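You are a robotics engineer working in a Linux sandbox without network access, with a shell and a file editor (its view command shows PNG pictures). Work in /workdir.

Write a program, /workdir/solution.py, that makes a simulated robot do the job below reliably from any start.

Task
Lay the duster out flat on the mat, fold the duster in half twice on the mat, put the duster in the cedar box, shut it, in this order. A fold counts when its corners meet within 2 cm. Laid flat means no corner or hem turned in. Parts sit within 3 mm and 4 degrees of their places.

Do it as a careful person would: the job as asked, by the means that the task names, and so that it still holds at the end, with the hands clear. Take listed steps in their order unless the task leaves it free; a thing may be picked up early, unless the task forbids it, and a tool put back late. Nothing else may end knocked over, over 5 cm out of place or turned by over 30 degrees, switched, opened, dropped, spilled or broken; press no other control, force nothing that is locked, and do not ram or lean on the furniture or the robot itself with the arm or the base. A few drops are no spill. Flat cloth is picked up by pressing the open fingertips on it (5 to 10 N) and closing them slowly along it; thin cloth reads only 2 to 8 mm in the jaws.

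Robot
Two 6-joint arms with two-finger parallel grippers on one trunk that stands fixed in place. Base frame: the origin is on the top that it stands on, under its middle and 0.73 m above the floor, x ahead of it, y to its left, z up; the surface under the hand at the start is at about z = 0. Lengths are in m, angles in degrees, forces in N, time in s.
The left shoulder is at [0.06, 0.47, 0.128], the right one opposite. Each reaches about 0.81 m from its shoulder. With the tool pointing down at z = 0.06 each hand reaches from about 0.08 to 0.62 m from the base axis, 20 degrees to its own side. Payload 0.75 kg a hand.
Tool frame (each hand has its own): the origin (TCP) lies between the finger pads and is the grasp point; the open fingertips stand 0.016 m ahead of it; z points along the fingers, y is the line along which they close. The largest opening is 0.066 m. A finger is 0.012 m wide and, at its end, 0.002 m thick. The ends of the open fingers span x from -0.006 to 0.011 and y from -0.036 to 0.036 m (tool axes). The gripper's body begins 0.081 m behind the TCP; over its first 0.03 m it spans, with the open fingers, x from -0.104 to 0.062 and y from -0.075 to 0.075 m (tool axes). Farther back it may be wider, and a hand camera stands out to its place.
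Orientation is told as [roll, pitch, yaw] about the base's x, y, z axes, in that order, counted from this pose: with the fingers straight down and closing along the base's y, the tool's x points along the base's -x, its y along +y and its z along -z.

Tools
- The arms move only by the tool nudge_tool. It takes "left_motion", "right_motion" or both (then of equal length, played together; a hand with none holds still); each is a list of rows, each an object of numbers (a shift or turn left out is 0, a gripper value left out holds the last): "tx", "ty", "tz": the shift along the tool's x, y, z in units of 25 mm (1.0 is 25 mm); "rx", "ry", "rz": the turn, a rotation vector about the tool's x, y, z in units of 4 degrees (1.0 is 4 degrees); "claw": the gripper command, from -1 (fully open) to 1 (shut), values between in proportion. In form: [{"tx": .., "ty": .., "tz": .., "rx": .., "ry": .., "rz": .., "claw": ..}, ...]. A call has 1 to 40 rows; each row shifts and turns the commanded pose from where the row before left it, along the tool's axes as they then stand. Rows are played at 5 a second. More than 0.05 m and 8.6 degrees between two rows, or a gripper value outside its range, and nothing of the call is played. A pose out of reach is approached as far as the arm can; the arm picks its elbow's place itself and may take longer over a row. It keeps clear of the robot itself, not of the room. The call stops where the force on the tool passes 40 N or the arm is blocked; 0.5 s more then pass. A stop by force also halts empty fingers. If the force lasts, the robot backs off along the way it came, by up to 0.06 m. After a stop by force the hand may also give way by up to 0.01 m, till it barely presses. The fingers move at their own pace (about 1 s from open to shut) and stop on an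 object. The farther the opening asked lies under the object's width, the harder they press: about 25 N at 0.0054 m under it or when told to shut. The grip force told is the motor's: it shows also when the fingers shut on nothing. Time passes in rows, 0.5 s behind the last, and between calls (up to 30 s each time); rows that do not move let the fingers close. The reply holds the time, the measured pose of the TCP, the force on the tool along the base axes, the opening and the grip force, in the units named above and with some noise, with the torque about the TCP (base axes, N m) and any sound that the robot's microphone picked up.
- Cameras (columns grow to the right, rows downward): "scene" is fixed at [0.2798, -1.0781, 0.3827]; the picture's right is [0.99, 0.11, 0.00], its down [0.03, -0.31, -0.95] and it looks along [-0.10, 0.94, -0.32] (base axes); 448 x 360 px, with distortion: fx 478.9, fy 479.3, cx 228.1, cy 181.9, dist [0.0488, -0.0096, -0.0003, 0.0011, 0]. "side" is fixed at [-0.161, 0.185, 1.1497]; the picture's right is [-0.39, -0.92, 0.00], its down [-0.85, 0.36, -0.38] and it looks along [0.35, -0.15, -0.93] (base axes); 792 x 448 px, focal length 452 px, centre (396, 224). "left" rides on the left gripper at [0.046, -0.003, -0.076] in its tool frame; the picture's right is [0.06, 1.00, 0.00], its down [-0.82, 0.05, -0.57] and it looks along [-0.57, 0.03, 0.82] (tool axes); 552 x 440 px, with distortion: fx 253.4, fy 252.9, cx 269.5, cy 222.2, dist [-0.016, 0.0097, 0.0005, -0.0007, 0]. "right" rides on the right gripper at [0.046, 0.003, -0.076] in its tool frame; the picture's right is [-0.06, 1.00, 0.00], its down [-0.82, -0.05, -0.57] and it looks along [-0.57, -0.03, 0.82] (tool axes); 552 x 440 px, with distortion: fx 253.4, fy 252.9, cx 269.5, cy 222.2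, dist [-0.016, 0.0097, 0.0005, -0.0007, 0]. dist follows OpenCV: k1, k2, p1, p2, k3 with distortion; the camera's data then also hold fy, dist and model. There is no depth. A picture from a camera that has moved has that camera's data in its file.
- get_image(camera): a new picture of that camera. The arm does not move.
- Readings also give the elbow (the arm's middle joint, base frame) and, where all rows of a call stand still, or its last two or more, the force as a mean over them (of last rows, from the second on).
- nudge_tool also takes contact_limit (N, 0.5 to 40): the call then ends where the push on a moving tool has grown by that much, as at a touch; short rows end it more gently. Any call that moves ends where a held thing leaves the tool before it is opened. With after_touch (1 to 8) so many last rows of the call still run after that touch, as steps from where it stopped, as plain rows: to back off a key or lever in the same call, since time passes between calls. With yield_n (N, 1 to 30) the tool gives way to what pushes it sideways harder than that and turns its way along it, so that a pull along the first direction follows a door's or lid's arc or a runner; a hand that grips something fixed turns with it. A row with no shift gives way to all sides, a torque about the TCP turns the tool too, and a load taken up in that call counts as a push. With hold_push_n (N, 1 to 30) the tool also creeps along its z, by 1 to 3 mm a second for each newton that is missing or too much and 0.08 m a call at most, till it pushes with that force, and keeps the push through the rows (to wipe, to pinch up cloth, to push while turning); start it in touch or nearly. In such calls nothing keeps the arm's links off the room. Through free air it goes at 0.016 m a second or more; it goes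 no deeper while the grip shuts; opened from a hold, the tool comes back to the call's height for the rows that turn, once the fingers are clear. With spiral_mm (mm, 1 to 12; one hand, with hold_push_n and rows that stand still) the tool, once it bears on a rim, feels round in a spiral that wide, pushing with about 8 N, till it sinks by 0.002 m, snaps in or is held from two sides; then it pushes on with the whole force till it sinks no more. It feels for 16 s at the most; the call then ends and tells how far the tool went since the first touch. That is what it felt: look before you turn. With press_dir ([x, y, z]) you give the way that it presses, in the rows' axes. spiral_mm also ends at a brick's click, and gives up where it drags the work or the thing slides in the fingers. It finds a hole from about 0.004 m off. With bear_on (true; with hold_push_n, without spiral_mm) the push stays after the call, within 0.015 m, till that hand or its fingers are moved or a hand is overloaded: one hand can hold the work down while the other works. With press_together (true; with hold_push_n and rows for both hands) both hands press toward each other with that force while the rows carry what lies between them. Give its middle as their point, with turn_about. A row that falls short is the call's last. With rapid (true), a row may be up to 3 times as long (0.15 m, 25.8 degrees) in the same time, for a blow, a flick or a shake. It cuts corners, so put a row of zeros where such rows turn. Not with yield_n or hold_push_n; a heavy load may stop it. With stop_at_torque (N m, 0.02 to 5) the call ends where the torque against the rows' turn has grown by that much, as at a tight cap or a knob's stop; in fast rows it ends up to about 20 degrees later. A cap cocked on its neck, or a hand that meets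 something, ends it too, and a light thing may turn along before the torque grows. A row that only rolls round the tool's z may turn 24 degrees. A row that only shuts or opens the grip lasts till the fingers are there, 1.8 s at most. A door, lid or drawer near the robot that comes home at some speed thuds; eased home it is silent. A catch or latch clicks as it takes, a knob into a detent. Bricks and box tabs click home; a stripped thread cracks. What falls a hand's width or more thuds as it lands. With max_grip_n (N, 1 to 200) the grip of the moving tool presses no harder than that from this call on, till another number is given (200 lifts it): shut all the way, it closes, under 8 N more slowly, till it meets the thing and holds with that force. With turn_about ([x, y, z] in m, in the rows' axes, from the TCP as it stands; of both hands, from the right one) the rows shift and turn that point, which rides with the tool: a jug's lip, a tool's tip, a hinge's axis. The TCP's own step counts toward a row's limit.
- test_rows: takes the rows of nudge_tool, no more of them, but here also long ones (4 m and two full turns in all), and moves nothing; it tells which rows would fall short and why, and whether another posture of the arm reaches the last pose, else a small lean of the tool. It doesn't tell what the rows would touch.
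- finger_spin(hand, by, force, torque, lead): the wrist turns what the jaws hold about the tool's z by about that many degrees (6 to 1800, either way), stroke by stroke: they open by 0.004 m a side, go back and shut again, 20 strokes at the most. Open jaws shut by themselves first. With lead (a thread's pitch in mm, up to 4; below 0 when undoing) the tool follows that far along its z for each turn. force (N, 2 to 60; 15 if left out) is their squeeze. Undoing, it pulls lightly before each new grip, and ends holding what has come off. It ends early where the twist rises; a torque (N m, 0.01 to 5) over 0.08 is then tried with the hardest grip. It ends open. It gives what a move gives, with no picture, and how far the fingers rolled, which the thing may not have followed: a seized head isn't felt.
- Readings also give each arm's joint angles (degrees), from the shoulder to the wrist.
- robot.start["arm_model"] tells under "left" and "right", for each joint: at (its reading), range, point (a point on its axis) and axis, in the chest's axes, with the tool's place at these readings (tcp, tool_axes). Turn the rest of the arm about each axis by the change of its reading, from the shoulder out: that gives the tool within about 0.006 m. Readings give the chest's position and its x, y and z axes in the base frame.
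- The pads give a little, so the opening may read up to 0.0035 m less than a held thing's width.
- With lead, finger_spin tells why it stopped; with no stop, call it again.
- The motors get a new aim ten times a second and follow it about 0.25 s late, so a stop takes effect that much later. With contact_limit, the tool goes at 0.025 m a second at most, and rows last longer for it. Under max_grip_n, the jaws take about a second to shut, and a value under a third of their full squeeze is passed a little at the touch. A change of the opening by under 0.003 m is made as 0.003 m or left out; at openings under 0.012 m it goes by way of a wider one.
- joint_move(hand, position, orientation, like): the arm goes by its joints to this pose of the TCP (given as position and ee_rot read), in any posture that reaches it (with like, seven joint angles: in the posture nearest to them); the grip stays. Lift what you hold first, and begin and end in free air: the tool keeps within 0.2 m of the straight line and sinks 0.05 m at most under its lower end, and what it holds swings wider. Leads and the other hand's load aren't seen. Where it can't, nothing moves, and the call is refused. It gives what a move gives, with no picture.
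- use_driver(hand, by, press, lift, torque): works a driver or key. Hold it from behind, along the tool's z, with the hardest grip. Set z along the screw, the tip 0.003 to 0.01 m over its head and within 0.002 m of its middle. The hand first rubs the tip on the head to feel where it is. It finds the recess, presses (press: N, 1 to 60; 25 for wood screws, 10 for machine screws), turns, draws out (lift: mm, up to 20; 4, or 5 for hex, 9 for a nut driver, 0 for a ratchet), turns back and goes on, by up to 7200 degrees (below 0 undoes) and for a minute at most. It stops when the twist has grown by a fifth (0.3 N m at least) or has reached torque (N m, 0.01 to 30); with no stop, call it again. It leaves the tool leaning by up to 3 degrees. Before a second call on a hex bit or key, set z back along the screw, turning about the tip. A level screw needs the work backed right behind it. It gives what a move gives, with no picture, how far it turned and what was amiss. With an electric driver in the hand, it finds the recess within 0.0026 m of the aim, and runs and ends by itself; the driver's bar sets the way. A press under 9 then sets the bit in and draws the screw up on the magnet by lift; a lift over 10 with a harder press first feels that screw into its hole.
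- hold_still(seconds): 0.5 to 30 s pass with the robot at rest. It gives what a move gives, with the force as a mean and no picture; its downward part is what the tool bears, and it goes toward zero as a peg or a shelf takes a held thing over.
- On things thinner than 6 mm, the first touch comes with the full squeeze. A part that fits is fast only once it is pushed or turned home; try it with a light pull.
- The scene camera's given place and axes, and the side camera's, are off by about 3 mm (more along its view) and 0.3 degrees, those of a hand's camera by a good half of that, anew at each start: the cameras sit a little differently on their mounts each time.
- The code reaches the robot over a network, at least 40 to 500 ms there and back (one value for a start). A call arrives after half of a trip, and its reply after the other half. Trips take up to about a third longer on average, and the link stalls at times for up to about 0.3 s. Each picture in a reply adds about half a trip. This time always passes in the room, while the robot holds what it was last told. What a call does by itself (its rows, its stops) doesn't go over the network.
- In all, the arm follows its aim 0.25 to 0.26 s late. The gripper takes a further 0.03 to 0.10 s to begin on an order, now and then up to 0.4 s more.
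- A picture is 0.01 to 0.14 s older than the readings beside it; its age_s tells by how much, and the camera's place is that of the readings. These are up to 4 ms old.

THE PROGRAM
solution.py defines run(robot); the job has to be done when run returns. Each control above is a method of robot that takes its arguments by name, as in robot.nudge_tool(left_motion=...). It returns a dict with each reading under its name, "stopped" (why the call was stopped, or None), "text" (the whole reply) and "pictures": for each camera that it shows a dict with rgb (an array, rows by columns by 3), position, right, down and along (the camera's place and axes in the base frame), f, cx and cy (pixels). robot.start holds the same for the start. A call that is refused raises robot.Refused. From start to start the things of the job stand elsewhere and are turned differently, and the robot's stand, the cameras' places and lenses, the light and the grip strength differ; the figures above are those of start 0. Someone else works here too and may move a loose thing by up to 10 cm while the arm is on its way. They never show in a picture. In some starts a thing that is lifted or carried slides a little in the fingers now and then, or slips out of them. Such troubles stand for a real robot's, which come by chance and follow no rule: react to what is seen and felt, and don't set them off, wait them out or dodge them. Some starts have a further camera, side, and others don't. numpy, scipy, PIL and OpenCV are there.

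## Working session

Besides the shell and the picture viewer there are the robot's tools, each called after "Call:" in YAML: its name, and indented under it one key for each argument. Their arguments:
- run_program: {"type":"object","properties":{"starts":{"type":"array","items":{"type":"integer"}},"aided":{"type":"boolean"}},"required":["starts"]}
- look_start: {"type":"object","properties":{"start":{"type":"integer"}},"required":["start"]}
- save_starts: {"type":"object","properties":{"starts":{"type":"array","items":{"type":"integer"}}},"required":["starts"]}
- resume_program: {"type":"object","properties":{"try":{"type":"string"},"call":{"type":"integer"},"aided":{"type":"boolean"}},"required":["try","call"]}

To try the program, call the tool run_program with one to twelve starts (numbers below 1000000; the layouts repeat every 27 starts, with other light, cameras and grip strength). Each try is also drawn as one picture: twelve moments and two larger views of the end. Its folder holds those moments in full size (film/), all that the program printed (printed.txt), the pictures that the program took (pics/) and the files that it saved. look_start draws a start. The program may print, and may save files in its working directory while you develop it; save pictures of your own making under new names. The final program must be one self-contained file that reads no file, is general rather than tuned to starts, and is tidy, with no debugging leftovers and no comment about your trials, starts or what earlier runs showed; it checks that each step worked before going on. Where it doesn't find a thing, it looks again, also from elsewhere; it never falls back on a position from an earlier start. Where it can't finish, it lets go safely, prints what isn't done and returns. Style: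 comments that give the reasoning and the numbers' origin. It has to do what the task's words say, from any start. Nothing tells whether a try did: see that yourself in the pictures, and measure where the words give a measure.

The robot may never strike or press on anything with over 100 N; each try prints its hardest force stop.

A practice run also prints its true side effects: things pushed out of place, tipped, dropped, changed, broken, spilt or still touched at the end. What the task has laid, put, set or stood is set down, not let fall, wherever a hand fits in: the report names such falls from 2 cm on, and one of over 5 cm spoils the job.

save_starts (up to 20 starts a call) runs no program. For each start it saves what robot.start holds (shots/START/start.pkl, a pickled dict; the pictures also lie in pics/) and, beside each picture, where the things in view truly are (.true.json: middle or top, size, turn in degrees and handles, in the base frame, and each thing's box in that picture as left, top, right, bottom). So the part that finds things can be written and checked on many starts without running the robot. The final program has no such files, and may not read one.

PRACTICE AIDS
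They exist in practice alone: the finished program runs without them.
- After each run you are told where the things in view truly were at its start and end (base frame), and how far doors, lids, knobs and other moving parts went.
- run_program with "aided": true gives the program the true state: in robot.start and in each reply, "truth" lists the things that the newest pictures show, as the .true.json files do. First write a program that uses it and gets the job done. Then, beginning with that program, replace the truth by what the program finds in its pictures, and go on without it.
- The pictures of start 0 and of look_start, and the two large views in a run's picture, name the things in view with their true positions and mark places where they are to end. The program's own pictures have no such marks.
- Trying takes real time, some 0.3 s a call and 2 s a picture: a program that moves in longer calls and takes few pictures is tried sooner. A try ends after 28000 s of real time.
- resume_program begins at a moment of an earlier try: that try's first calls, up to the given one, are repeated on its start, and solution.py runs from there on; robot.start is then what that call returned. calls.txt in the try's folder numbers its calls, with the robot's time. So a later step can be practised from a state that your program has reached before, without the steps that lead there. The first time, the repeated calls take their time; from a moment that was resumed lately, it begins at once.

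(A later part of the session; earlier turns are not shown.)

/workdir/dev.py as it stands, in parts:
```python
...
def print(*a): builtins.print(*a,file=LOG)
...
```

```bash
cd /workdir; python3 cal.py runs/006_start2 runs/006_start3 runs/006_start4 2>&1 | grep -v Warn; cat > calfit.py <<'E'
from cal import *
def chain(am,q):
    R=np.eye(3); t=np.zeros(3); ax=[];pt=[]
    for a,p,q0,qi in zip(am['axis'],am['point'],am['at'],q):
        a=np.array(a,float)
        if not a.any(): continue
        a/=np.linalg.norm(a); A=R@a; Pn=R@p+t; ax.append(A); pt.append(Pn+[0,0,0.1281])
        d=Rot.from_rotvec(A*np.radians(qi-q0)).as_matrix(); R=d@R; t=d@(t-Pn)+Pn
    return np.array(ax),np.array(pt),R@am['tcp']+t+[0,0,0.1281],R@np.array(am['tool_axes']).T
if __name__=='__main__':
  for k in (1,2,3,4):
    D=pickle.load(open(f'tmp/cal_006_start{k}.pkl','rb')); AM=pickle.load(open(f'runs/006_start{k}/arm.pkl','rb'))
    for h in('right','left'):
        E=[d for d in D if d['h']==h and d['n']>90 and d['med']<0.25]
        for mode in('joints','+shift','+tool','+sag'):
            A=[];b=[];fk=[]
            for d in E:
                ax,pt,tcp,Rf=chain(AM[h],d['q']); fk.append(tcp-d['tcp'])
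                J=np.vstack([np.cross(ax,d['tcp']-pt).T,ax.T]); cols=[J*0.01745]
                if mode!='joints': cols.append(np.vstack([np.eye(3),np.zeros((3,3))])*0.001)
                if mode in('+tool','+sag'): cols.append(np.block([[d['Rt']*0.001,np.zeros((3,2))],[np.zeros((3,3)),d['Rt'][:,:2]*0.01745]]))
                if mode=='+sag': cols.append((J*np.cross(pt[5]-pt,[0,0,-1.]).__mul__(ax).sum(1))[:,1:3]*0.01745)
                W=np.array([1000]*3+[57.3*4]*3)[:,None]
                A.append(np.hstack(cols)*W); b.append(np.r_[d['t']-d['tcp'],Rot.from_matrix(d['dR']).as_rotvec()]*W[:,0])
            A=np.vstack(A);b=np.hstack(b); x=np.linalg.solve(A.T@A+0.01*np.eye(A.shape[1]),A.T@b); r=(b-A@x).reshape(-1,6)/[1,1,1,4,4,4]
            print(k,h,len(E),mode,'rms',np.round(np.sqrt((r**2).mean(0)),2),'x',np.round(x,1))
        print('    fk err',np.abs(fk).max(0))
E
python3 calfit.py
```

```text
1 right 20 joints rms [1.37 1.42 0.45 0.17 0.1  0.06] x [ 0.4  0.   0.7  0.6 -1.4  0.9]
1 right 20 +shift rms [1.25 0.79 0.41 0.14 0.07 0.05] x [-0.3  0.1  0.3  0.5 -1.1  0.2 -5.3  1.5 -1.6]
1 right 20 +tool rms [0.33 0.24 0.26 0.08 0.07 0.06] x [-0.1  0.2  0.1  0.4 -1.   0.4 -3.4 -0.6  0.6 -0.1  2.2  2.5 -0.1  0.1]
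1 right 20 +sag rms [0.33 0.24 0.26 0.08 0.07 0.06] x [-0.1  0.1  0.2  0.4 -1.   0.4 -3.3 -0.4  0.4 -0.1  2.2  2.5 -0.1  0.1  0.1 -0.1]
    fk err [0.0005 0.0005 0.0007]
1 left 18 joints rms [0.58 1.48 0.4  0.08 0.07 0.04] x [ 0.3 -0.  -0.7 -0.1  0.6  4.7]
1 left 18 +shift rms [0.35 0.72 0.22 0.03 0.05 0.05] x [ 0.1  0.2  0.  -0.1 -0.2  4.5 -1.4 -0.7  5.7]
1 left 18 +tool rms [0.16 0.23 0.11 0.03 0.04 0.03] x [ 0.1  0.1 -0.2 -0.1  0.   4.5 -1.3 -0.2 -0.1 -0.4 -0.5 -4.3  0.   0. ]
1 left 18 +sag rms [0.17 0.22 0.11 0.02 0.04 0.03] x [ 0.1  0.3 -0.2 -0.1  0.   4.5 -1.3 -0.   0.2 -0.4 -0.6 -4.2  0.   0.  -0.2  0. ]
    fk err [0.0004 0.0004 0.0008]
2 right 17 joints rms [0.53 1.55 0.77 0.12 0.1  0.18] x [-0.2 -0.4  0.9  1.1 -1.3  4.5]
2 right 17 +shift rms [0.59 0.62 0.49 0.1  0.1  0.15] x [-0.3 -0.4  0.2  1.1 -0.6  4.5 -0.8 -0.7 -4.1]
2 right 17 +tool rms [0.58 0.36 0.41 0.09 0.07 0.09] x [-0.2 -0.3  0.2  1.  -0.8  4.6 -1.3 -1.4 -1.2 -1.  -0.3  2.1 -0.2  0.2]
2 right 17 +sag rms [0.57 0.37 0.37 0.09 0.07 0.09] x [-0.2 -0.3  0.3  1.  -0.7  4.6 -1.3 -1.5 -1.3 -1.  -0.3  2.1 -0.2  0.1 -0.1 -0.8]
    fk err [0.0004 0.0004 0.0006]
2 left 20 joints rms [1.18 1.18 0.47 0.09 0.14 0.08] x [ 1.   0.5  0.  -1.2 -2.1 -1.1]
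2 left 20 +shift rms [0.49 1.11 0.43 0.05 0.06 0.07] x [ 0.4  0.5 -0.2 -1.3 -1.8 -1.7 -4.9 -2.  -2.1]
2 left 20 +tool rms [0.26 0.29 0.38 0.05 0.03 0.05] x [ 0.3  0.4 -0.2 -1.2 -1.8 -1.7 -6.5 -1.6  0.6 -1.7  1.8  2.9 -0.1 -0.1]
2 left 20 +sag rms [0.26 0.29 0.37 0.06 0.03 0.05] x [ 0.3  0.4 -0.3 -1.2 -1.8 -1.7 -6.5 -1.6  0.7 -1.7  1.8  3.  -0.1 -0.1  0.   0.4]
    fk err [0.0006 0.0004 0.0006]
3 right 20 joints rms [0.65 0.77 0.95 0.13 0.16 0.17] x [ 1.1  0.3  0.1 -1.9 -1.4 -3. ]
3 right 20 +shift rms [0.52 0.59 0.93 0.11 0.15 0.16] x [ 0.7  0.5 -0.2 -2.  -1.2 -3.4 -3.4  0.5 -0.3]
3 right 20 +tool rms [0.51 0.51 0.94 0.1  0.13 0.16] x [ 0.7  0.5 -0.2 -2.  -1.2 -3.3 -3.5  0.5 -0.5 -0.6 -0.2 -0.2 -0.1 -0. ]
3 right 20 +sag rms [0.47 0.5  0.93 0.09 0.13 0.17] x [ 0.7  0.2 -0.4 -2.1 -1.2 -3.3 -3.3  0.9 -0.6 -0.6 -0.2 -0.1 -0.1  0.   0.4  1.2]
    fk err [0.0005 0.0005 0.0006]
3 left 20 joints rms [1.66 8.64 3.95 0.68 0.46 0.15] x [ 0.5  1.5 -2.2 -3.9  3.4 -3. ]
3 left 20 +shift rms [1.39 6.79 4.04 0.59 0.35 0.2 ] x [ 1.3 -0.5  2.  -3.9  1.6 -2.2 10.9 -8.   6.2]
3 left 20 +tool rms [1.55 6.44 4.02 0.62 0.34 0.19] x [ 1.3 -0.3  2.3 -4.1  1.1 -2.2 12.1 -6.4 16.  -0.4 -2.6  6.9  0.3  0. ]
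3 left 20 +sag rms [1.53 6.33 3.58 0.62 0.28 0.2 ] x [  1.3  -3.6   9.   -4.2   0.9  -2.2  12.2 -13.   11.9   0.8  -0.7   5.4   0.4   0.    4.4 -18.3]
    fk err [0.0006 0.0005 0.0006]
4 right 19 joints rms [0.94 1.07 0.27 0.05 0.05 0.04] x [-0.4 -0.1  0.3 -0.  -0.   0.3]
4 right 19 +shift rms [0.75 0.93 0.24 0.05 0.05 0.02] x [ 0.   0.   0.2  0.1  0.   0.7  2.4 -1.8 -0. ]
4 right 19 +tool rms [0.42 0.27 0.2  0.04 0.04 0.02] x [-0.1 -0.   0.3  0.1 -0.   0.6  0.2 -0.5 -0.1 -0.3 -2.  -0.4  0.  -0. ]
4 right 19 +sag rms [0.41 0.27 0.15 0.04 0.04 0.02] x [-0.1 -0.3  0.3  0.1 -0.   0.6  0.4 -0.1 -0.5 -0.3 -2.  -0.5  0.  -0.   0.4  0.2]
    fk err [0.0004 0.0004 0.0004]
4 left 15 joints rms [1.87 1.63 1.34 0.14 0.26 0.1 ] x [ 1.2 -0.5  0.9  0.2 -3.   1.9]
4 left 15 +shift rms [0.84 0.78 0.57 0.08 0.07 0.15] x [ -0.2   0.5   0.3  -0.   -3.4   0.5 -12.7  -0.6   4.9]
4 left 15 +tool rms [0.71 0.62 0.59 0.1  0.07 0.12] x [ -0.3   0.4   0.4   0.2  -3.3   0.5 -13.6  -1.2   3.1   0.2   0.9  -1.9  -0.2  -0.1]
4 left 15 +sag rms [0.71 0.62 0.59 0.1  0.07 0.12] x [ -0.3   0.5   0.2   0.2  -3.3   0.5 -13.6  -1.1   3.2   0.2   0.9  -1.8  -0.3  -0.1  -0.1   0.6]
    fk err [0.0005 0.0004 0.0007]
```

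```bash
cd /workdir; cat > lag.py <<'E'
from calfit import *
def ik(am,p,R,q):
    q=np.array(q,float); idx=[0,1,3,4,5,6]
    for _ in range(20):
        ax,pt,t,Rf=chain(am,q); J=np.vstack([np.cross(ax,t-pt).T,ax.T]); e=np.r_[p-t,Rot.from_matrix(R@Rf.T).as_rotvec()]
        q[idx]+=np.degrees(np.linalg.solve(J,e))
    return q
for k in (1,4):
    AM=pickle.load(open(f'runs/006_start{k}/arm.pkl','rb')); prev=None
    for f in sorted(glob.glob(f'runs/006_start{k}/look*.pkl'))[:16]:
        L=pickle.load(open(f,'rb')); h=L['cam']; q=np.array(L['read'][h+'_joint angles']); qc=ik(AM[h],*L['cmd'][h],q); idx=[0,1,3,4,5,6]
        if prev is not None: print('move',np.round((qc-prev)[idx]),'lag',np.round((qc-q)[idx],2),'F',L['read'][h+'_ft_force'])
        prev=qc
E
python3 lag.py
```

```text
move [  2.  13. -16.  16.  14.  55.] lag [ 0.13  0.12 -0.42  0.49  0.07  0.35] F [-9.7, -9.0, -3.4]
move [ 27.  -6. -23. -14.   7.  56.] lag [-0.44 -0.46 -0.27 -0.15  0.47 -0.32] F [-4.4, -13.5, -8.4]
move [-13. -20.  54.   1. -26.  -7.] lag [-0.49 -1.12  0.77  0.35 -0.52 -0.54] F [6.5, 8.7, 1.9]
move [  1.  44. -63.   0.  16. -60.] lag [-0.04 -0.11 -0.23  0.34 -0.21 -0.62] F [-9.5, -16.5, -5.0]
move [ 10. -12.  21.  17.  -4.  38.] lag [ 0.2  -1.83  0.99  0.69 -0.75  0.35] F [7.1, 17.7, 0.7]
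move [-8. -1.  0. -7. -6. 52.] lag [ 0.05 -0.97 -0.88  0.14  0.14  0.21] F [3.5, 6.2, -2.2]
move [ 16. -22.  11. -12.  11. -89.] lag [-0.16 -1.43  0.46  0.32 -0.16 -0.71] F [2.2, 13.5, 3.2]
move [-20.  10.  20.  10. -24.  -9.] lag [-0.11  0.25 -0.14  0.4   0.07 -0.52] F [1.3, 1.7, 4.2]
move [  6.  20. -75. -12.  54.  79.] lag [ 0.23  1.54 -3.5   0.12  2.06  0.24] F [-8.5, -16.7, -11.3]
move [ -4.  -5.  38.   4. -37. -91.] lag [-0.27 -0.16  1.06  0.47 -0.89 -0.53] F [1.5, 2.0, 4.0]
move [ 23. -18.  49. -11. -34.  50.] lag [ 0.06 -1.03 -0.04  0.33  0.05 -0.18] F [2.0, 12.1, -2.8]
move [-20.  19. -49.  12.  44. -58.] lag [ 0.08 -0.29 -0.62  0.48  0.65 -0.5 ] F [-5.9, -13.0, -3.8]
move [-18. -13.  35.  11. -30.  25.] lag [-0.04 -1.26  0.3   0.46 -0.3  -0.1 ] F [9.5, 9.0, -2.1]
move [ 13.  32. -66.  -4.  51.  12.] lag [ 0.03  0.66 -2.29  0.16  1.24  0.29] F [-10.3, -16.0, -3.9]
move [ 17. -23.   9.  -9.   1.  90.] lag [-0.02 -1.52 -0.47  0.11  0.03  0.21] F [0.2, 2.0, -6.3]
move [ -13.  -20.   25.  -24.   13. -125.] lag [-0.55 -1.48  0.59  0.26 -0.47 -0.74] F [8.8, 11.8, 7.0]
move [ 15.  16.  21.  15. -49.   9.] lag [-0.49 -0.23 -0.1   0.88 -0.23 -0.75] F [-0.7, -1.6, 2.6]
move [-23.  -8.  -3.  -5.  29.  24.] lag [ 0.07 -1.02 -0.88  0.39  0.23 -0.15] F [-1.8, -0.4, -5.8]
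move [ 23. -12.  27.  12. -35.  37.] lag [-0.42 -1.29  0.67  0.81 -0.75 -0.69] F [4.3, 11.0, -1.4]
move [-13.  -3. -25.  -0.  48. -14.] lag [-0.48 -0.59 -0.7   0.39  0.51 -0.81] F [-1.8, -3.4, -5.6]
move [ 16.  23. -18.  -3. -22.  19.] lag [-0.42  0.3  -1.65  0.62  0.04 -0.6 ] F [-3.4, -14.1, -2.3]
move [ -4. -13.  21.   4.  -8. -40.] lag [-0.24 -1.77  0.72  0.95 -0.53 -0.77] F [5.4, 13.9, 0.8]
move [  5. -26.  32. -18. -12. -17.] lag [ 0.08 -1.21  0.47  0.35 -0.24 -0.75] F [3.1, 7.9, 2.0]
move [-29.  12.   1.   6. -12. -22.] lag [-0.04  0.29 -0.97  1.09  0.11 -0.51] F [-6.1, -5.9, -0.9]
move [ 19.   1. -44.   1.  49.   8.] lag [-0.27 -0.06 -0.87  0.61  0.29 -0.31] F [-4.0, -8.8, -7.2]
move [ -9.  34.  -8.  12. -33.  66.] lag [-0.11 -0.15 -0.53  0.95 -0.4   0.05] F [-8.5, -12.0, -0.4]
move [ 11. -18.  -4.   1.  17. -55.] lag [-0.06 -1.61 -0.65  1.01  0.01 -0.42] F [0.5, 0.8, -6.4]
move [ -6.   1.  38. -17. -41.  86.] lag [ 0.12 -0.03  0.18  0.56 -0.18  0.06] F [0.1, 1.6, 4.9]
move [  2.   1. -50.  15.  58.  18.] lag [-0.07  0.26 -1.51  1.01  0.69  0.21] F [-7.8, -13.8, -10.1]
move [ -4. -13.  30.  -6.  -5. -77.] lag [-0.36 -1.26  0.25  0.32  0.08 -0.73] F [6.1, 12.5, 5.4]
```

```bash
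cd /workdir; mkdir -p src; cat > src/10_base.py <<'E'
import cv2
import numpy as np
from scipy import ndimage
from scipy.optimize import least_squares

# ---------------------------------------------------------------- geometry

UP = np.array([0.0, 0.0, 1.0])
FINGERS_DOWN = np.diag([-1.0, 1.0, -1.0])   # the tool's axes at roll = pitch = yaw = 0
TIP_AHEAD = 0.016                           # fingertips ahead of the TCP
FULL_OPENING = 0.066


class Trouble(Exception):
    """A step cannot be carried out as planned."""


def vec(*parts):
    return np.hstack(parts).astype(float)


def norm(v):
    return float(np.linalg.norm(v))


def unit(v):
    return np.asarray(v, float) / max(norm(v), 1e-12)


def heading(degrees):
    return vec(np.cos(np.radians(degrees)), np.sin(np.radians(degrees)))


def bearing(v):
    return float(np.degrees(np.arctan2(v[1], v[0])))


def across(v):
    """The level vector a quarter turn to the left of v."""
    return vec(-v[1], v[0])


def wrap(angle, period=360.0):
    return (angle + period / 2) % period - period / 2


def rotation(rotvec):
    return cv2.Rodrigues(np.asarray(rotvec, float))[0]


def rotvec_of(R):
    axis = 0.5 * vec(R[2, 1] - R[1, 2], R[0, 2] - R[2, 0], R[1, 0] - R[0, 1])
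    cosine = (np.trace(R) - 1) / 2
    if cosine < -0.99:
        return cv2.Rodrigues(np.ascontiguousarray(R))[0].ravel()
    return unit(axis) * np.arctan2(norm(axis), cosine)


def spin(axis, degrees):
    return rotation(np.eye(3)["xyz".index(axis)] * np.radians(degrees))


def pose_of(position, R):
    T = np.eye(4)
    T[:3, :3], T[:3, 3] = R, position
    return T


def inverse(T):
    return pose_of(-T[:3, :3].T @ T[:3, 3], T[:3, :3].T)


def shifted(T, by):
    return pose_of(T[:3, 3] + by, T[:3, :3])


def between(A, B, share):
    turn = rotvec_of(A[:3, :3].T @ B[:3, :3])
    return pose_of(A[:3, 3] + share * (B[:3, 3] - A[:3, 3]), A[:3, :3] @ rotation(share * turn))


def attitude(yaw, lean=0.0):
    """Fingers down, closing across the yaw, leaning toward the yaw: both tips stay level."""
    return spin("z", yaw) @ spin("y", -lean) @ FINGERS_DOWN


def tip_pose(point, R):
    """The TCP's pose that puts the fingertips at this point."""
    return pose_of(point - TIP_AHEAD * R[:, 2], R)


def tip_of(T):
    return T[:3, 3] + TIP_AHEAD * T[:3, 2]
E
cat > src/20_arm.py <<'E'
# ---------------------------------------------------------------- the arms

# Spread of an arm's errors: six joint offsets (rad), then the shift of its foot, the shift of
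# its camera on the mount (m) and the camera's turn (rad).  The sizes are those of the data sheet:
# some millimetres and 2 to 6 degrees at the tool, mostly from the light wrist joints.
ERROR_SPREAD = vec(np.radians([0.5, 0.5, 0.5, 2.5, 2.5, 3.5]), [0.006] * 3, [0.002] * 3,
                   np.radians([0.2] * 3))


class Arm:
    """One arm: its readings, its kinematics and its calibration.

    Poses are true ones, in the frame that the mat's grid fixes, unless they are called 'read'.
    """

    def __init__(self, name, start):
        model = start["arm_model"][name]
        chest = pose_of(start["chest position"], np.array(start["chest axes"]).T)
        self.name = name
        self.joints = [i for i, axis in enumerate(model["axis"]) if any(axis)]
        self.axes = [unit(chest[:3, :3] @ model["axis"][i]) for i in self.joints]
        self.points = [(chest @ vec(model["point"][i], 1))[:3] for i in self.joints]
        self.rest_angles = np.radians(model["at"])[self.joints]
        self.limits = np.radians(model["range"])[self.joints]
        left, _, right = np.linalg.svd(np.array(model["tool_axes"]).T)
        self.rest_pose = chest @ pose_of(model["tcp"], left @ right)
        self.shoulder = self.points[1]
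        self.errors = np.zeros(len(ERROR_SPREAD))
        self.update(start)
        self.forget_command()

    def update(self, reply):
        roll, pitch, yaw = reply[self.name + "_ee_rot"]
        R = spin("z", yaw) @ spin("y", pitch) @ spin("x", roll) @ FINGERS_DOWN
        self.read_pose = pose_of(reply[self.name + "_position"], R)
        self.angles = np.radians(reply[self.name + "_joint angles"])[self.joints]
        self.width = reply[self.name + "_width"]
        self.force = vec(reply.get(self.name + "_mean force", reply[self.name + "_ft_force"]))

    def forget_command(self):
        """After a stop or a regulated push the robot goes on from where the tool is."""
        self.command, self.command_angles = self.read_pose, self.angles

    def chain(self, angles):
        """The tool's pose at these joint angles, and the Jacobian there."""
        T, axes, points = np.eye(4), [], []
        for axis, point, change in zip(self.axes, self.points, angles - self.rest_angles):
            axes.append(T[:3, :3] @ axis)
            points.append(T[:3, :3] @ point + T[:3, 3])
            R = rotation(axis * change)
            T = T @ pose_of(point - R @ point, R)
        T = T @ self.rest_pose
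        return T, np.hstack([np.cross(axes, T[:3, 3] - points), axes]).T

    def correction(self, angles, errors=None):
        """What turns a read pose at these joint readings into the true one."""
        errors = self.errors if errors is None else errors
        true = shifted(self.chain(angles + errors[:6])[0], errors[6:9])
        return true @ inverse(self.chain(angles)[0])

    def camera_pose(self, angles, told, errors=None):
        errors = self.errors if errors is None else errors
        return self.correction(angles, errors) @ told @ pose_of(errors[9:12], rotation(errors[12:]))

    @property
    def pose(self):
        return self.correction(self.angles) @ self.read_pose

    @property
    def aim(self):
        return self.correction(self.command_angles) @ self.command

    @property
    def tip(self):
        return tip_of(self.pose)

    def solve(self, pose, near=None, margin=2.0):
        """Joint readings that truly give this pose, or None if it is out of reach."""
        goal = shifted(pose, -self.errors[6:9])
        if near is None:
            near = self.posture_toward(pose)
        angles = near + self.errors[:6]
        for _ in range(40):
            T, J = self.chain(angles)
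            miss = vec(goal[:3, 3] - T[:3, 3], rotvec_of(goal[:3, :3] @ T[:3, :3].T))
            if norm(miss) < 2e-5:
                angles = angles - self.errors[:6]
                room = np.minimum(angles - self.limits[:, 0], self.limits[:, 1] - angles)
                # A nearly straight elbow can neither feel nor hold a height.
                bent = angles[2] > np.radians(15 + margin)
                return angles if bent and room.min() > np.radians(margin) else None
            step = np.linalg.solve(J.T @ J + 1e-6 * np.eye(6), J.T @ miss)
            angles = angles + step * min(1.0, 0.4 / np.abs(step).max())
        return None

    def posture_toward(self, pose):
        """An elbow-up posture that faces this pose, as a first guess for solve."""
        facing = bearing(pose[:3, 3] - self.shoulder)
        roll = wrap(bearing(pose[:3, 1]) - 90 - facing)
        sense = np.sign(self.axes[0][2])
        return np.radians([sense * facing, 15, 90, 0, 75, -sense * roll])

    def reaches(self, pose, margin=6.0):
        return self.solve(pose, margin=margin) is not None

    def rows(self, track):
        """Rows for a list of (pose, opening), and the command that they leave."""
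        rows, command, angles = [], self.command, self.command_angles
        for pose, opening in track:
            if pose is not None:
                angles = self.solve(pose, angles, margin=0.5)
                if angles is None:
                    raise Trouble(f"the {self.name} arm does not reach {np.round(pose[:3, 3], 3)}")
            goal = command if pose is None else inverse(self.correction(angles)) @ pose
            step = inverse(command) @ goal
            amounts = vec(step[:3, 3] / 0.025, np.degrees(rotvec_of(step[:3, :3])) / 4)
            rows.append(dict(zip(("tx", "ty", "tz", "rx", "ry", "rz"), amounts.round(5).tolist())))
            if opening is not None:
                rows[-1]["claw"] = float(np.clip(1 - 2 * opening / FULL_OPENING, -1, 1))
            command = goal
        return rows, command, angles


class Rig:
    """Both arms and the cameras."""

    ROWS_PER_SECOND = 5
    MOST_ROWS = 40

    def __init__(self, robot):
        self.robot = robot
        self.left, self.right = Arm("left", robot.start), Arm("right", robot.start)
        self.arms = (self.left, self.right)

    def other(self, arm):
        return self.left if arm is self.right else self.right

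    def take(self, reply):
        for arm in self.arms:
            arm.update(reply)
        return reply

    def play(self, tracks, **options):
        """Plays {arm: [(pose or None, opening or None), ...]}; tells why it stopped, or None."""
        count = max(len(track) for track in tracks.values())
        tracks = {arm: track + [(None, None)] * (count - len(track)) for arm, track in tracks.items()}
        if count > self.MOST_ROWS:
            for arm, track in tracks.items():
                arm.rows(track)             # nothing moves unless all of it is within reach
        for first in range(0, count, self.MOST_ROWS):
            plans = {arm: arm.rows(track[first:first + self.MOST_ROWS]) for arm, track in tracks.items()}
            motions = {arm.name + "_motion": plan[0] for arm, plan in plans.items()}
            reply = self.take(self.robot.nudge_tool(**motions, **options))
            stopped = reply["stopped"] or ("out of reach" if "out of reach" in reply["text"] else None)
            for arm, (_, command, angles) in plans.items():
                arm.command, arm.command_angles = command, angles
                if stopped or "hold_push_n" in options:
                    arm.forget_command()
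            if stopped:
                return stopped
        return None

    def move(self, ways, speed=0.18, opening=None, **options):
        """Moves {arm: pose or list of poses} in step along straight lines, easing in and out."""
        ways = {arm: [arm.aim] + (way if isinstance(way, list) else [way]) for arm, way in ways.items()}
        times = [0.0]
        for leg in range(len(next(iter(ways.values()))) - 1):
            steps = [inverse(way[leg]) @ way[leg + 1] for way in ways.values()]
            # 38 degrees a second stays under the 8.6 degrees that a row may turn.
            times.append(times[-1] + max(1e-4, *(max(norm(step[:3, 3]) / speed,
                         np.degrees(norm(rotvec_of(step[:3, :3]))) / 38) for step in steps)))
        count = int(np.ceil(times[-1] * self.ROWS_PER_SECOND + 1.5))
        pace = np.minimum(1, np.minimum(np.arange(count) + 1, count - np.arange(count)) / 2)
        moments = np.cumsum(pace) / pace.sum() * times[-1]
        places = np.interp(moments, times, np.arange(len(times)))
        legs = np.minimum(places.astype(int), len(times) - 2)
        tracks = {arm: [(between(way[leg], way[leg + 1], place - leg), opening)
                        for leg, place in zip(legs, places)] for arm, way in ways.items()}
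        return self.play(tracks, **options)

    def settle(self, goals, within=0.0015, tries=3):
        """Friction leaves the soft joints short of their aim: aims past it by what is missing."""
        for _ in range(tries):
            misses = {arm: (goal[:3, 3] - arm.pose[:3, 3], goal[:3, :3] @ arm.pose[:3, :3].T)
                      for arm, goal in goals.items()}
            tracks = {arm: [(pose_of(arm.aim[:3, 3] + shift, turn @ arm.aim[:3, :3]), None), (None, None)]
                      for arm, (shift, turn) in misses.items()
                      if max(norm(shift), 0.2 * norm(rotvec_of(turn))) > within}
            if not tracks:
                return
            self.play(tracks)

    def jaws(self, arms, opening, rows=2, **options):
        return self.play({arm: [(None, opening)] * rows for arm in arms}, **options)

    def look(self, arm):
        picture = self.robot.get_image(camera=arm.name)["pictures"][arm.name]
        return View(picture, arm)
E
cat > src/30_view.py <<'E'
# ---------------------------------------------------------------- pictures

def sample(image, pixels):
    """The image's values at an array of (column, row) places; NaN outside of it."""
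    flat = pixels.reshape(-1, 2).astype(np.float32)
    count = len(flat)
    flat = np.vstack([flat, np.zeros((-count % 1000, 2), np.float32)]).reshape(-1, 1000, 2)
    values = cv2.remap(image, flat, None, cv2.INTER_LINEAR, borderValue=(np.nan,) * 3)
    return values.reshape(-1, *image.shape[2:])[:count].reshape(pixels.shape[:-1] + image.shape[2:])


def disc(radius):
    return cv2.getStructuringElement(cv2.MORPH_ELLIPSE, (2 * radius + 1,) * 2)


def grow(mask, radius):
    return cv2.dilate(mask.astype(np.uint8), disc(radius)) > 0


def shrink(mask, radius):
    return ~grow(~mask, radius)


def blur(image, sigma):
    return cv2.GaussianBlur(image.astype(np.float32), (0, 0), sigma)


class View:
    """A picture with its camera's true pose."""

    def __init__(self, picture, arm=None):
        self.rgb = blur(picture["rgb"], 0.7)
        self.focal = vec(picture["f"], picture.get("fy", picture["f"]))
        self.middle = vec(picture["cx"], picture["cy"])
        self.distortion = vec(picture.get("dist", np.zeros(5)))
        left, _, right = np.linalg.svd(np.array([picture[k] for k in ("right", "down", "along")]).T)
        self.told = self.pose = pose_of(picture["position"], left @ right)
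        self.arm = arm
        if arm is not None:
            self.angles = arm.angles
            self.pose = arm.camera_pose(self.angles, self.told)

    def project(self, points, pose=None):
        pose = self.pose if pose is None else pose
        q = (points - pose[:3, 3]) @ pose[:3, :3]
        x, y = (q[..., i] / np.maximum(q[..., 2], 1e-3) for i in (0, 1))
        r2 = np.minimum(x * x + y * y, 3.0)     # the lens model holds within the picture only
        k1, k2, p1, p2, k3 = self.distortion
        k = 1 + r2 * (k1 + r2 * (k2 + r2 * k3))
        bent = np.stack([x * k + 2 * p1 * x * y + p2 * (r2 + 2 * x * x),
                         y * k + 2 * p2 * x * y + p1 * (r2 + 2 * y * y)], -1)
        pixels = np.clip(bent * self.focal + self.middle, -1e4, 1e4)
        return np.where(q[..., 2:] > 1e-3, pixels, -1e4)

    def rays(self, pixels):
        """Directions in the camera's own axes."""
        K = np.array([[self.focal[0], 0, self.middle[0]], [0, self.focal[1], self.middle[1]], [0, 0, 1]])
        flat = cv2.undistortPoints(np.asarray(pixels, float).reshape(-1, 1, 2), K, self.distortion)
        return np.c_[flat.reshape(-1, 2), np.ones(len(flat))]

    def on_level(self, pixels, height=0.0):
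        return hit_level(self.pose, self.rays(pixels), height)


def hit_level(pose, rays, height=0.0):
    """Where a camera's rays meet the level at this height."""
    rays = rays @ pose[:3, :3].T
    return pose[:3, 3] + rays * ((height - pose[2, 3]) / np.minimum(rays[:, 2:], -1e-3))


class Chart:
    """A square map of the bench seen from above: rows run along x and columns along y."""

    def __init__(self, middle, size, cell):
        self.cell = cell
        self.origin = np.asarray(middle[:2], float) - size / 2
        steps = np.arange(round(size / cell) + 1) * cell
        self.places = self.origin + np.stack(np.meshgrid(steps, steps, indexing="ij"), -1)

    def draw(self, view, image, height=0.0, pose=None):
        points = np.dstack([self.places, np.full(self.places.shape[:2], height)])
        return sample(image.astype(np.float32), view.project(points, pose))

    def at(self, layer, places):
        return sample(layer.astype(np.float32), ((places - self.origin) / self.cell)[..., ::-1])
E
cat > src/40_mat.py <<'E'
# ---------------------------------------------------------------- the mat as a yardstick

# The cutting mat is 0.40 m square, with light lines every 40 mm and a dark rim 8 mm wide.
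MAT_SIZE = 0.40
MAT_LINES = np.arange(-4, 5) * 0.04
MAT_RIM = MAT_SIZE / 2 - 0.004


def mat_marks():
    """Points on the lines, clear of their crossings: place, normal, and +1 if light, -1 if dark."""
    along = vec(np.add.outer(MAT_LINES[:-1], [0.012, 0.028]).ravel(), -0.172, 0.172)
    marks = [(np.roll([offset, spot], axis), np.roll([1, 0], axis), 1 if abs(offset) < MAT_RIM else -1)
             for axis in (0, 1) for offset in vec(MAT_LINES, -MAT_RIM, MAT_RIM) for spot in along]
    places, normals, signs = (np.array(column, float) for column in zip(*marks))
    return np.pad(places, ((0, 0), (0, 1))), np.pad(normals, ((0, 0), (0, 1))), signs


def grey_shades(view):
    """Log brightness, without the black fingers and the warm-coloured cloth and wood."""
    rgb = blur(view.rgb, 1.2)
    brightest = rgb.max(2)
    black = brightest < 0.27 * np.percentile(brightest, 80)
    warm = rgb[..., 0] - rgb[..., 2] > 0.35 * brightest
    return np.where(grow(black | warm, 1), np.nan, np.log(view.rgb.mean(2) + 4)).astype(np.float32)


def grid_attitude(view, shades):
    """The camera's true attitude and the grid's yaw, from lines that must cross at right angles."""
    lines = cv2.createLineSegmentDetector(scale=1.0, quant=0.7).detect(view.rgb.mean(2).astype(np.uint8))[0]
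    if lines is None:
        return None
    ends = lines.reshape(-1, 2, 2)
    lengths = np.linalg.norm(ends[:, 0] - ends[:, 1], axis=1)
    clear = np.where(grow(np.isnan(shades), 3), np.nan, 0).astype(np.float32)
    steep = (view.rays(ends.mean(1)) @ view.pose[:3, :3].T)[:, 2] < -0.5
    keep = (lengths > 10) & np.isfinite(sample(clear, ends.mean(1))) & steep
    if keep.sum() < 20:
        return None
    planes = np.cross(view.rays(ends[keep, 0]), view.rays(ends[keep, 1])) @ view.pose[:3, :3].T
    best = (0.0, None, None)
    for tilt in np.radians(np.mgrid[-10:10.1:0.5, -10:10.1:0.5].reshape(2, -1).T):
        turn = rotation(vec(tilt, 0))
        level = planes @ turn.T
        fourfold = np.exp(4j * np.arctan2(level[:, 1], level[:, 0]))
        mean = np.sum(lengths[keep] * fourfold)
        for width in (0.4, 0.1):
            agree = lengths[keep] / (1 + (np.angle(fourfold / mean) / width) ** 2)
            mean = np.sum(agree * fourfold)
        if agree.sum() > best[0]:
            best = (agree.sum(), turn @ view.pose[:3, :3], np.degrees(np.angle(mean)) / 4)
    return best[1:]


def rough_mat_fit(view, shades, mat=None):
    """The camera's pose over the mat to some millimetres, by sliding the grid over a top view."""
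    found = grid_attitude(view, shades)
    if found is None:
        return None
    R, yaw = found
    if mat is not None:
        yaw = bearing(mat[:3, 0]) + wrap(yaw - bearing(mat[:3, 0]), 90)
    # The hand is turned about its fingertips, which the readings place well.
    tcp = view.arm.pose[:3, 3]
    camera = pose_of(tcp + R @ view.pose[:3, :3].T @ (view.pose[:3, 3] - tcp), R)
    camera = pose_of(np.zeros(3), spin("z", -yaw)) @ camera
    chart = Chart(camera[:3, 3], 1.3, 0.002)
    top = chart.draw(view, shades, pose=camera)
    places, normals, signs = mat_marks()
    score = 0
    for axis in (0, 1):
        for sign, reach, most in ((1, 3, 0.08), (-1, 4, 0.3)):
            ridge = np.minimum(*(sign * (top - np.roll(top, by, axis)) for by in (reach, -reach)))
            ridge = blur(np.clip(np.nan_to_num(ridge), 0, most), 2.0)
            comb = np.zeros((201, 201), np.float32)
            cells = np.round(places[(normals[:, axis] > 0) & (signs == sign), :2] / chart.cell).astype(int)
            comb[tuple(cells.T + 100)] = 1
            score = score + cv2.filter2D(ridge - blur(ridge, 10), -1, comb, borderType=cv2.BORDER_CONSTANT)
    if mat is not None:
        expected = spin("z", -yaw)[:2, :2] @ mat[:2, 3]
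        score = np.where(np.linalg.norm(chart.places - expected, axis=2) < 0.07, score, -1)
    middle = chart.places[np.unravel_index(np.argmax(score), score.shape)]
    return shifted(camera, -vec(middle, 0))


def fine_mat_fit(view, shades, camera, reaches=(0.012, 0.008, 0.004, 0.003)):
    """Fits the camera's pose over the mat to the lines; gives it and its covariance, or None."""
    places, normals, signs = mat_marks()
    beside = np.where(signs > 0, 0.005, 0.008)[:, None, None] * normals[:, None]
    for reach in reaches:
        offsets = np.arange(-reach, reach + 1e-6, 0.0005)
        probes = places[:, None] + normals[:, None] * offsets[:, None]
        on, before, behind = (sample(shades, view.project(probes + k * beside, camera)) for k in (0, -1, 1))
        ridge = np.minimum((on - before) * signs[:, None], (on - behind) * signs[:, None])
        whole = np.isfinite(ridge).all(1)
        ridge = cv2.GaussianBlur(np.nan_to_num(ridge), (5, 1), 0)
        peak, height = ridge.argmax(1), ridge.max(1)
        seen = whole & (height > np.where(signs > 0, 0.03, 0.12)) & (peak > 0) & (peak < len(offsets) - 1)
        if min(np.sum(seen & (normals[:, axis] > 0)) for axis in (0, 1)) < 15:
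            return None
        near_peak = np.abs(np.arange(len(offsets)) - peak[:, None]) < 8
        weights = (np.clip(ridge - 0.6 * height[:, None], 0, None) * near_peak)[seen]
        found = places[seen] + normals[seen] * (weights @ offsets / weights.sum(1))[:, None]
        rays = view.rays(view.project(found, camera))
        # 0.4 pixels, as they fall on the mat.
        distance = np.linalg.norm(places[seen] - camera[:3, 3], axis=1)
        spread = 0.4 * distance ** 2 / camera[2, 3] / view.focal[0] + 0.0002

        def misses(change):
            hits = hit_level(camera @ pose_of(change[:3], rotation(change[3:])), rays)
            return ((hits - places[seen]) * normals[seen]).sum(1) / spread

        fit = least_squares(misses, np.zeros(6), loss="soft_l1")
        camera = camera @ pose_of(fit.x[:3], rotation(fit.x[3:]))
    # A grid that is one line off loses a rim; a bad fit leaves most marks off their lines.
    rim_shown = whole & (signs < 0)
    if np.median(np.abs(fit.fun)) > 0.4 or np.sum(seen & (signs < 0)) < max(8, 0.6 * rim_shown.sum()):
        return None
    return camera, np.linalg.inv(fit.jac.T @ fit.jac)


class Calibration:
    """Finds the mat and the arms' errors together, from the hand cameras' views of its grid."""

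    def __init__(self, rig):
        self.rig = rig
        self.mat = None
        self.sights = []

    def count(self, arm):
        return sum(view.arm is arm for view, _, _ in self.sights)

    def add(self, view):
        shades = grey_shades(view)
        fit = None
        if self.count(view.arm) >= 3:
            fit = fine_mat_fit(view, shades, inverse(self.mat) @ view.pose)
        if fit is None:
            camera = rough_mat_fit(view, shades, self.mat)
            fit = camera is not None and fine_mat_fit(view, shades, camera)
        if not fit:
            return False
        camera, covariance = fit
        if self.mat is None:
            rough = view.pose @ inverse(camera)
            self.mat = pose_of(vec(rough[:2, 3], 0), spin("z", bearing(rough[:3, 0])))
        # Play in the gears adds about 0.4 mm and 0.07 degrees that no fixed offset explains.
        covariance = covariance + np.diag(vec([0.0004] * 3, np.radians([0.07] * 3)) ** 2)
        self.sights.append((view, camera, np.linalg.cholesky(np.linalg.inv(covariance)).T))
        self.solve()
        view.pose = view.arm.camera_pose(view.angles, view.told)
        return True

    def solve(self):
        arms = self.rig.arms

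        def unpack(x):
            errors = dict(zip(arms, x[3:].reshape(2, -1) * ERROR_SPREAD))
            return pose_of(vec(x[:2] * 0.01, 0), spin("z", x[2])), errors

        def misses(x):
            mat, errors = unpack(x)
            parts = [x[3:]]
            for view, camera, weight in self.sights:
                miss = inverse(mat @ camera) @ view.arm.camera_pose(view.angles, view.told, errors[view.arm])
                parts.append(weight @ vec(miss[:3, 3], rotvec_of(miss[:3, :3])))
            return np.concatenate(parts)

        guess = vec(self.mat[:2, 3] / 0.01, bearing(self.mat[:3, 0]), *(arm.errors / ERROR_SPREAD for arm in arms))
        fit = least_squares(misses, guess, loss="soft_l1", f_scale=2.5, max_nfev=8)
        self.mat, errors = unpack(fit.x)
        for arm in arms:
            arm.errors = errors[arm]
        self.misses = np.abs(fit.fun[len(guess) - 3:]).reshape(-1, 6).max(1)
E
cat > build.py <<'E'
import sys,glob
def lib(upto='99'): return '\n\n'.join(open(f).read() for f in sorted(glob.glob('/workdir/src/[0-9]*.py')) if f.split('/')[-1][:2]<=upto)
if __name__=='__main__':
    s=lib(sys.argv[1] if len(sys.argv)>1 else '99')
    for f in sys.argv[2:]: s+='\n\n'+open(f).read()
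    open('/workdir/solution.py','w').write(s); compile(s,'solution.py','exec')
E
cat > off.py <<'E'
# offline access to the library
import build, pickle, glob, sys, time, warnings, json
exec(build.lib(),globals())
np.set_printoptions(precision=4,suppress=True,linewidth=180)
class FakeRobot:
    def __init__(s,start): s.start=start
E
cat > t1.py <<'E'
from off import *
for k in (1,2,3,4):
    st=pickle.load(open(f'shots/{k}/start.pkl','rb')); rig=Rig(FakeRobot(st)); cal=Calibration(rig); res=[]
    t=time.time()
    for f in sorted(glob.glob(f'runs/006_start{k}/look*.pkl')):
        L=pickle.load(open(f,'rb')); rig.take(L['read']); arm=getattr(rig,L['cam'])
        if arm.read_pose[2,3]<0.13: continue
        v=View(L['pic'],arm); sh=grey_shades(v); c=rough_mat_fit(v,sh); fit=c is not None and fine_mat_fit(v,sh,c)
        res.append('-' if not fit else ('+' if norm((v.pose@inverse(fit[0]))[:2,3]-[0.158,-0.131])<0.05 else 'X'))
        if cal.count(arm)<7: cal.add(v)
    print(k,''.join(res),'%.1fs'%(time.time()-t),cal.mat[:2,3],bearing(cal.mat[:3,0]),np.round(cal.misses,1))
    for a in rig.arms: print('  ',a.name,np.round(np.degrees(a.errors[:6]),1),np.round(a.errors[6:12]*1000,1),np.round(np.degrees(a.errors[12:]),2), a.axes[0],a.axes[5])
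    for a in rig.arms:
        for yaw in(-90,0,90):
            T=pose_of([0.3,0,0.1],attitude(yaw)); q=a.solve(T)
            if k==1: print(a.name,yaw,np.degrees(a.posture_toward(T)),None if q is None else np.degrees(q))
E
python3 t1.py
```

```text
1 ++++++++++++++++++++++ 16.8s [ 0.1611 -0.1298] 0.11861858105964972 [0.6 0.7 1.  1.1 0.7 1.  0.6 0.6 0.2 0.6 0.6 0.3 0.4 0.6]
   left [-0.1  0.1 -0.2 -0.1  0.1  4.4] [ 0.4 -0.3  0.2 -0.3  1.9 -2.7] [ 0.04 -0.03 -0.04] [ 0.  0. -1.] [ 0.0154 -0.0021  0.9999]
   right [-0.1  0.2 -0.   0.4 -1.   0.3] [-0.4  0.3 -0.5  2.1 -0.7  1.3] [0.1  0.09 0.05] [0. 0. 1.] [-0.0077 -0.0075 -0.9999]
left -90 [ 62.9421  15.      90.       0.      75.     -27.0579] [ 63.089   37.2035  58.9437   0.1023  83.9109 -31.5185]
left 0 [62.9421 15.     90.      0.     75.     62.9421] [63.0743 37.1939 58.9605  0.165  83.8846 58.4604]
left 90 [ 62.9421  15.      90.       0.      75.     152.9421] [ 63.0784  37.1599  59.0207   0.146   83.7961 148.4664]
right -90 [ 62.9761  15.      90.       0.      75.     152.9761] [ 62.9616  37.0315  58.6065  -0.4122  85.0652 152.5852]
right 0 [62.9761 15.     90.      0.     75.     62.9761] [62.9582 37.04   58.5915 -0.3916 85.1336 62.5797]
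right 90 [ 62.9761  15.      90.       0.      75.     -27.0239] [ 62.9619  37.0478  58.5777  -0.4538  85.1601 -27.4103]
2 +++++++++++++++++++ 15.5s [ 0.1622 -0.1288] 0.0629042424376782 [1.1 0.5 0.4 1.  1.4 0.5 0.6 0.5 0.3 0.9 0.7 0.5 1.  0.5]
   left [ 0.3  0.5 -0.3 -1.2 -1.7 -1.7] [-3.2  0.3 -0.1  1.4 -0.4  2.6] [-0.05  0.05  0.03] [ 0.  0. -1.] [ 0.0153 -0.0028  0.9999]
   right [-0.1 -0.2  0.2  1.  -1.   4.6] [ 3.2 -0.3 -0.4 -0.3 -0.1  2.3] [0.11 0.05 0.06] [0. 0. 1.] [-0.0119 -0.0053 -0.9999]
3 +++++++++++++++++++++++ 17.0s [ 0.1564 -0.1282] 0.47679848504052896 [1.4 2.1 3.1 1.9 0.7 1.3 0.7 3.3 1.3 1.7 1.3 0.9 3.5 0.8]
   left [ 0.8 -0.4  0.4 -4.1  2.8 -2.4] [ 1.8 -3.7 -0.3  1.3 -0.5  0.6] [ 0.06 -0.2  -0.14] [ 0.  0. -1.] [ 0.0156 -0.0015  0.9999]
   right [ 1.2  0.1  0.2 -2.1 -1.1 -3.3] [-1.8  3.7 -4.4  0.   1.6 -2.1] [0.03 0.16 0.1 ] [0. 0. 1.] [-0.0151 -0.0035 -0.9999]
4 +++++++++++++++++++++++++++ 18.9s [ 0.164  -0.1308] -0.2265779707096688 [0.4 0.9 1.1 0.5 1.3 0.8 0.7 1.3 2.3 1.4 1.3 1.  1.5 0.9]
   left [ 0.1  0.1  0.5  0.1 -3.3  0.5] [-4.3 -0.5  2.7  0.8  1.   0.1] [0.02 0.11 0.06] [ 0.  0. -1.] [ 0.0163 -0.0017  0.9999]
   right [-0.4 -0.   0.1  0.1  0.1  0.4] [ 4.3  0.5 -1.6 -1.9  0.6 -1. ] [-0.05 -0.04 -0.01] [0. 0. 1.] [-0.0147 -0.0021 -0.9999]
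```

```bash
cd /workdir; cat > devh.py <<'E'
import os, pickle, builtins, time
np.set_printoptions(precision=4,suppress=True,linewidth=200)
LOG=open('log.txt','a',buffering=1)
def log(*a): builtins.print(*a,file=LOG)
START=int(os.getcwd().split('start')[-1].split('_')[0])
class Spy:
    """wraps the robot: logs every call and keeps pictures"""
    def __init__(s,robot): s.r=robot; s.start=robot.start; s.Refused=robot.Refused; s.n=0; s.calls=0; s.truth={t['name']:t for t in robot.start.get('truth',[])}; s.last=robot.start; s.rig=None; s.cal=None; s.tag=''
    def __getattr__(s,name):
        def call(**kw):
            r=getattr(s.r,name)(**kw); s.calls+=1
            for t in r.get('truth',[]): s.truth[t['name']]=t
            if name=='get_image':
                s.n+=1
                pickle.dump(dict(cam=kw['camera'],pic=r['pictures'][kw['camera']],read={k:v for k,v in s.last.items() if k not in('pictures','truth')},truth=dict(s.truth),tag=s.tag,
                    errors={a.name:a.errors for a in s.rig.arms},mat=s.cal.mat if s.cal else None),open('look%03d.pkl'%s.n,'wb'))
                d=s.truth.get('duster'); log(' #%d look %d %s'%(s.calls,s.n,kw['camera']),s.tag,(d['own_corners'],d['lies_open'],d['top_z']) if d else '')
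            elif 'left_position' in r:
                s.last=r
                for h in('left','right'):
                    if h+'_motion' in kw or kw.get('hand')==h:
                        log(' #%d t%.1f'%(s.calls,r['t']),h[0],len(kw.get(h+'_motion',[])),r[h+'_position'],r[h+'_ee_rot'],'F',r.get(h+'_mean force',r[h+'_ft_force']),'w',r[h+'_width'],r[h+'_finger_force'],{k:v for k,v in kw.items() if 'motion' not in k} or '',(r['stopped'] or '')[:110],[l[:150] for l in r['text'].split('\n') if 'short' in l or 'sound' in l or 'heard' in l] or '')
            return r
        return call
    def mine(s,P):
        return (np.asarray(P,float)-[0.158,-0.131,0])@(spin('z',wrap(bearing(s.cal.mat[:3,0]),90))).T+s.cal.mat[:3,3]
    def corners(s): return s.mine(s.truth['duster']['own_corners'])
    def centre(s): return s.mine(s.truth['duster']['centre'])
def TP(x,y,z,yaw,lean=0): return tip_pose(vec(x,y,z),attitude(yaw,lean))
def boot(robot):
    spy=Spy(robot); rig=Rig(spy); cal=Calibration(rig); spy.rig=rig; spy.cal=cal; L,R=rig.left,rig.right
    for T in [TP(0.24,-0.22,0.24,20,-25),TP(0.20,-0.16,0.2,110,-10),TP(0.27,-0.12,0.08,60,10),TP(0.2,-0.2,0.1,-20,0),TP(0.2,-0.3,0.16,50,20)]:
        rig.move({R:T}); log('cal',cal.add(rig.look(R)))
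    rig.move({R:TP(0.3,-0.36,0.2,20,-15),L:TP(0.3,0.2,0.24,-90,-10)})
    for T in [None,TP(0.18,0.18,0.2,-80,15),TP(0.22,0.02,0.12,-140,0),TP(0.2,0.0,0.08,-70,15),TP(0.22,0.02,0.13,0,-10)]:
        if T is not None: rig.move({L:T})
        log('cal',cal.add(rig.look(L)))
    log('misses',cal.misses,'mat',cal.mat[:2,3]); 
    for a in rig.arms: log(a.name,np.round(np.degrees(a.errors[:6]),1),np.round(a.errors[6:12]*1000,1))
    rig.move({L:TP(0.3,0.25,0.2,-60,0)})
    pickle.dump(({a.name:a.errors for a in rig.arms},cal.mat,robot.start['arm_model']),open('/workdir/tmp/boot%d.pkl'%START,'wb'))
    return spy,rig,cal
def reboot(robot):
    errors,mat,model=pickle.load(open('/workdir/tmp/boot%d.pkl'%START,'rb'))
    st=dict(robot.start)
    if 'left_position' not in st: st.update(robot.hold_still(seconds=0.5))
    st['arm_model']=model
    spy=Spy(robot); spy.start=st; spy.last=st; rig=Rig(spy); cal=Calibration(rig); cal.mat=mat; spy.rig=rig; spy.cal=cal
    for a in rig.arms: a.errors=errors[a.name]
    return spy,rig,cal
def roll_of(arm): return np.degrees(np.arcsin(arm.pose[2,1]))
def pinch(rig,arm,xy,yaw,w=0.04,push=7,lean=0,roll=0,n=10,hover=0.03,grip=None):
    Rm=attitude(yaw,lean)@spin('x',roll); T=lambda z: tip_pose(vec(xy[:2],z),Rm)
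    rig.move({arm:[T(max(hover+0.03,0.6*arm.tip[2])),T(hover)]},opening=w); rig.settle({arm:T(hover)})
    rig.move({arm:shifted(arm.aim,-UP*(hover+0.015))},speed=0.03,contact_limit=4)
    a=(arm.tip-vec(xy[:2],0),roll_of(arm))
    kw=dict(max_grip_n=grip) if grip else {}
    rig.play({arm:[(None,w)]*4+[(None,x) for x in np.linspace(w,0,n+1)[1:]]+[(None,0)]*2},hold_push_n=push,**kw)
    b=(arm.tip-vec(xy[:2],0),roll_of(arm),arm.width)
    log('PINCH',arm.name,'w',w,'push',push,'lean',lean,'roll',roll,'touch',np.round(a[0]*1000,1),round(a[1],2),'shut',np.round(b[0]*1000,1),round(b[1],2),'width',b[2])
def lift(rig,arm,h=0.04):
    rig.move({arm:shifted(arm.aim,UP*h)},speed=0.06); log('LIFT width',arm.width); return arm.width>0.0008
E
cat > exp.py <<'E'
def run(robot):
    spy,rig,cal=boot(robot); L,R=rig.left,rig.right
    for w,ins in [(0.04,0.035),(0.06,0.045),(0.066,0.06)]:
        rig.look(R); c=spy.corners()[2]; u=unit((spy.centre()-c)[:2]); xy=c[:2]+ins*u; yaw=bearing(-u)-90
        pinch(rig,R,xy,yaw,w); rig.look(R)
        if lift(rig,R): break
    print('held',w,R.width)
    rig.move({R:[TP(0.25,-0.25,0.05,0),TP(0.26,0.02,0.04,0),TP(0.26,0.02,0.012,0)]},speed=0.12)
    rig.jaws([R],0.04,5)
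    rig.move({R:[TP(0.26,0.02,0.08,0),TP(0.25,-0.17,0.25,0,-20)]},opening=0.066); rig.look(R)
E
python3 build.py 40 devh.py exp.py
```

```text
(no output)
```

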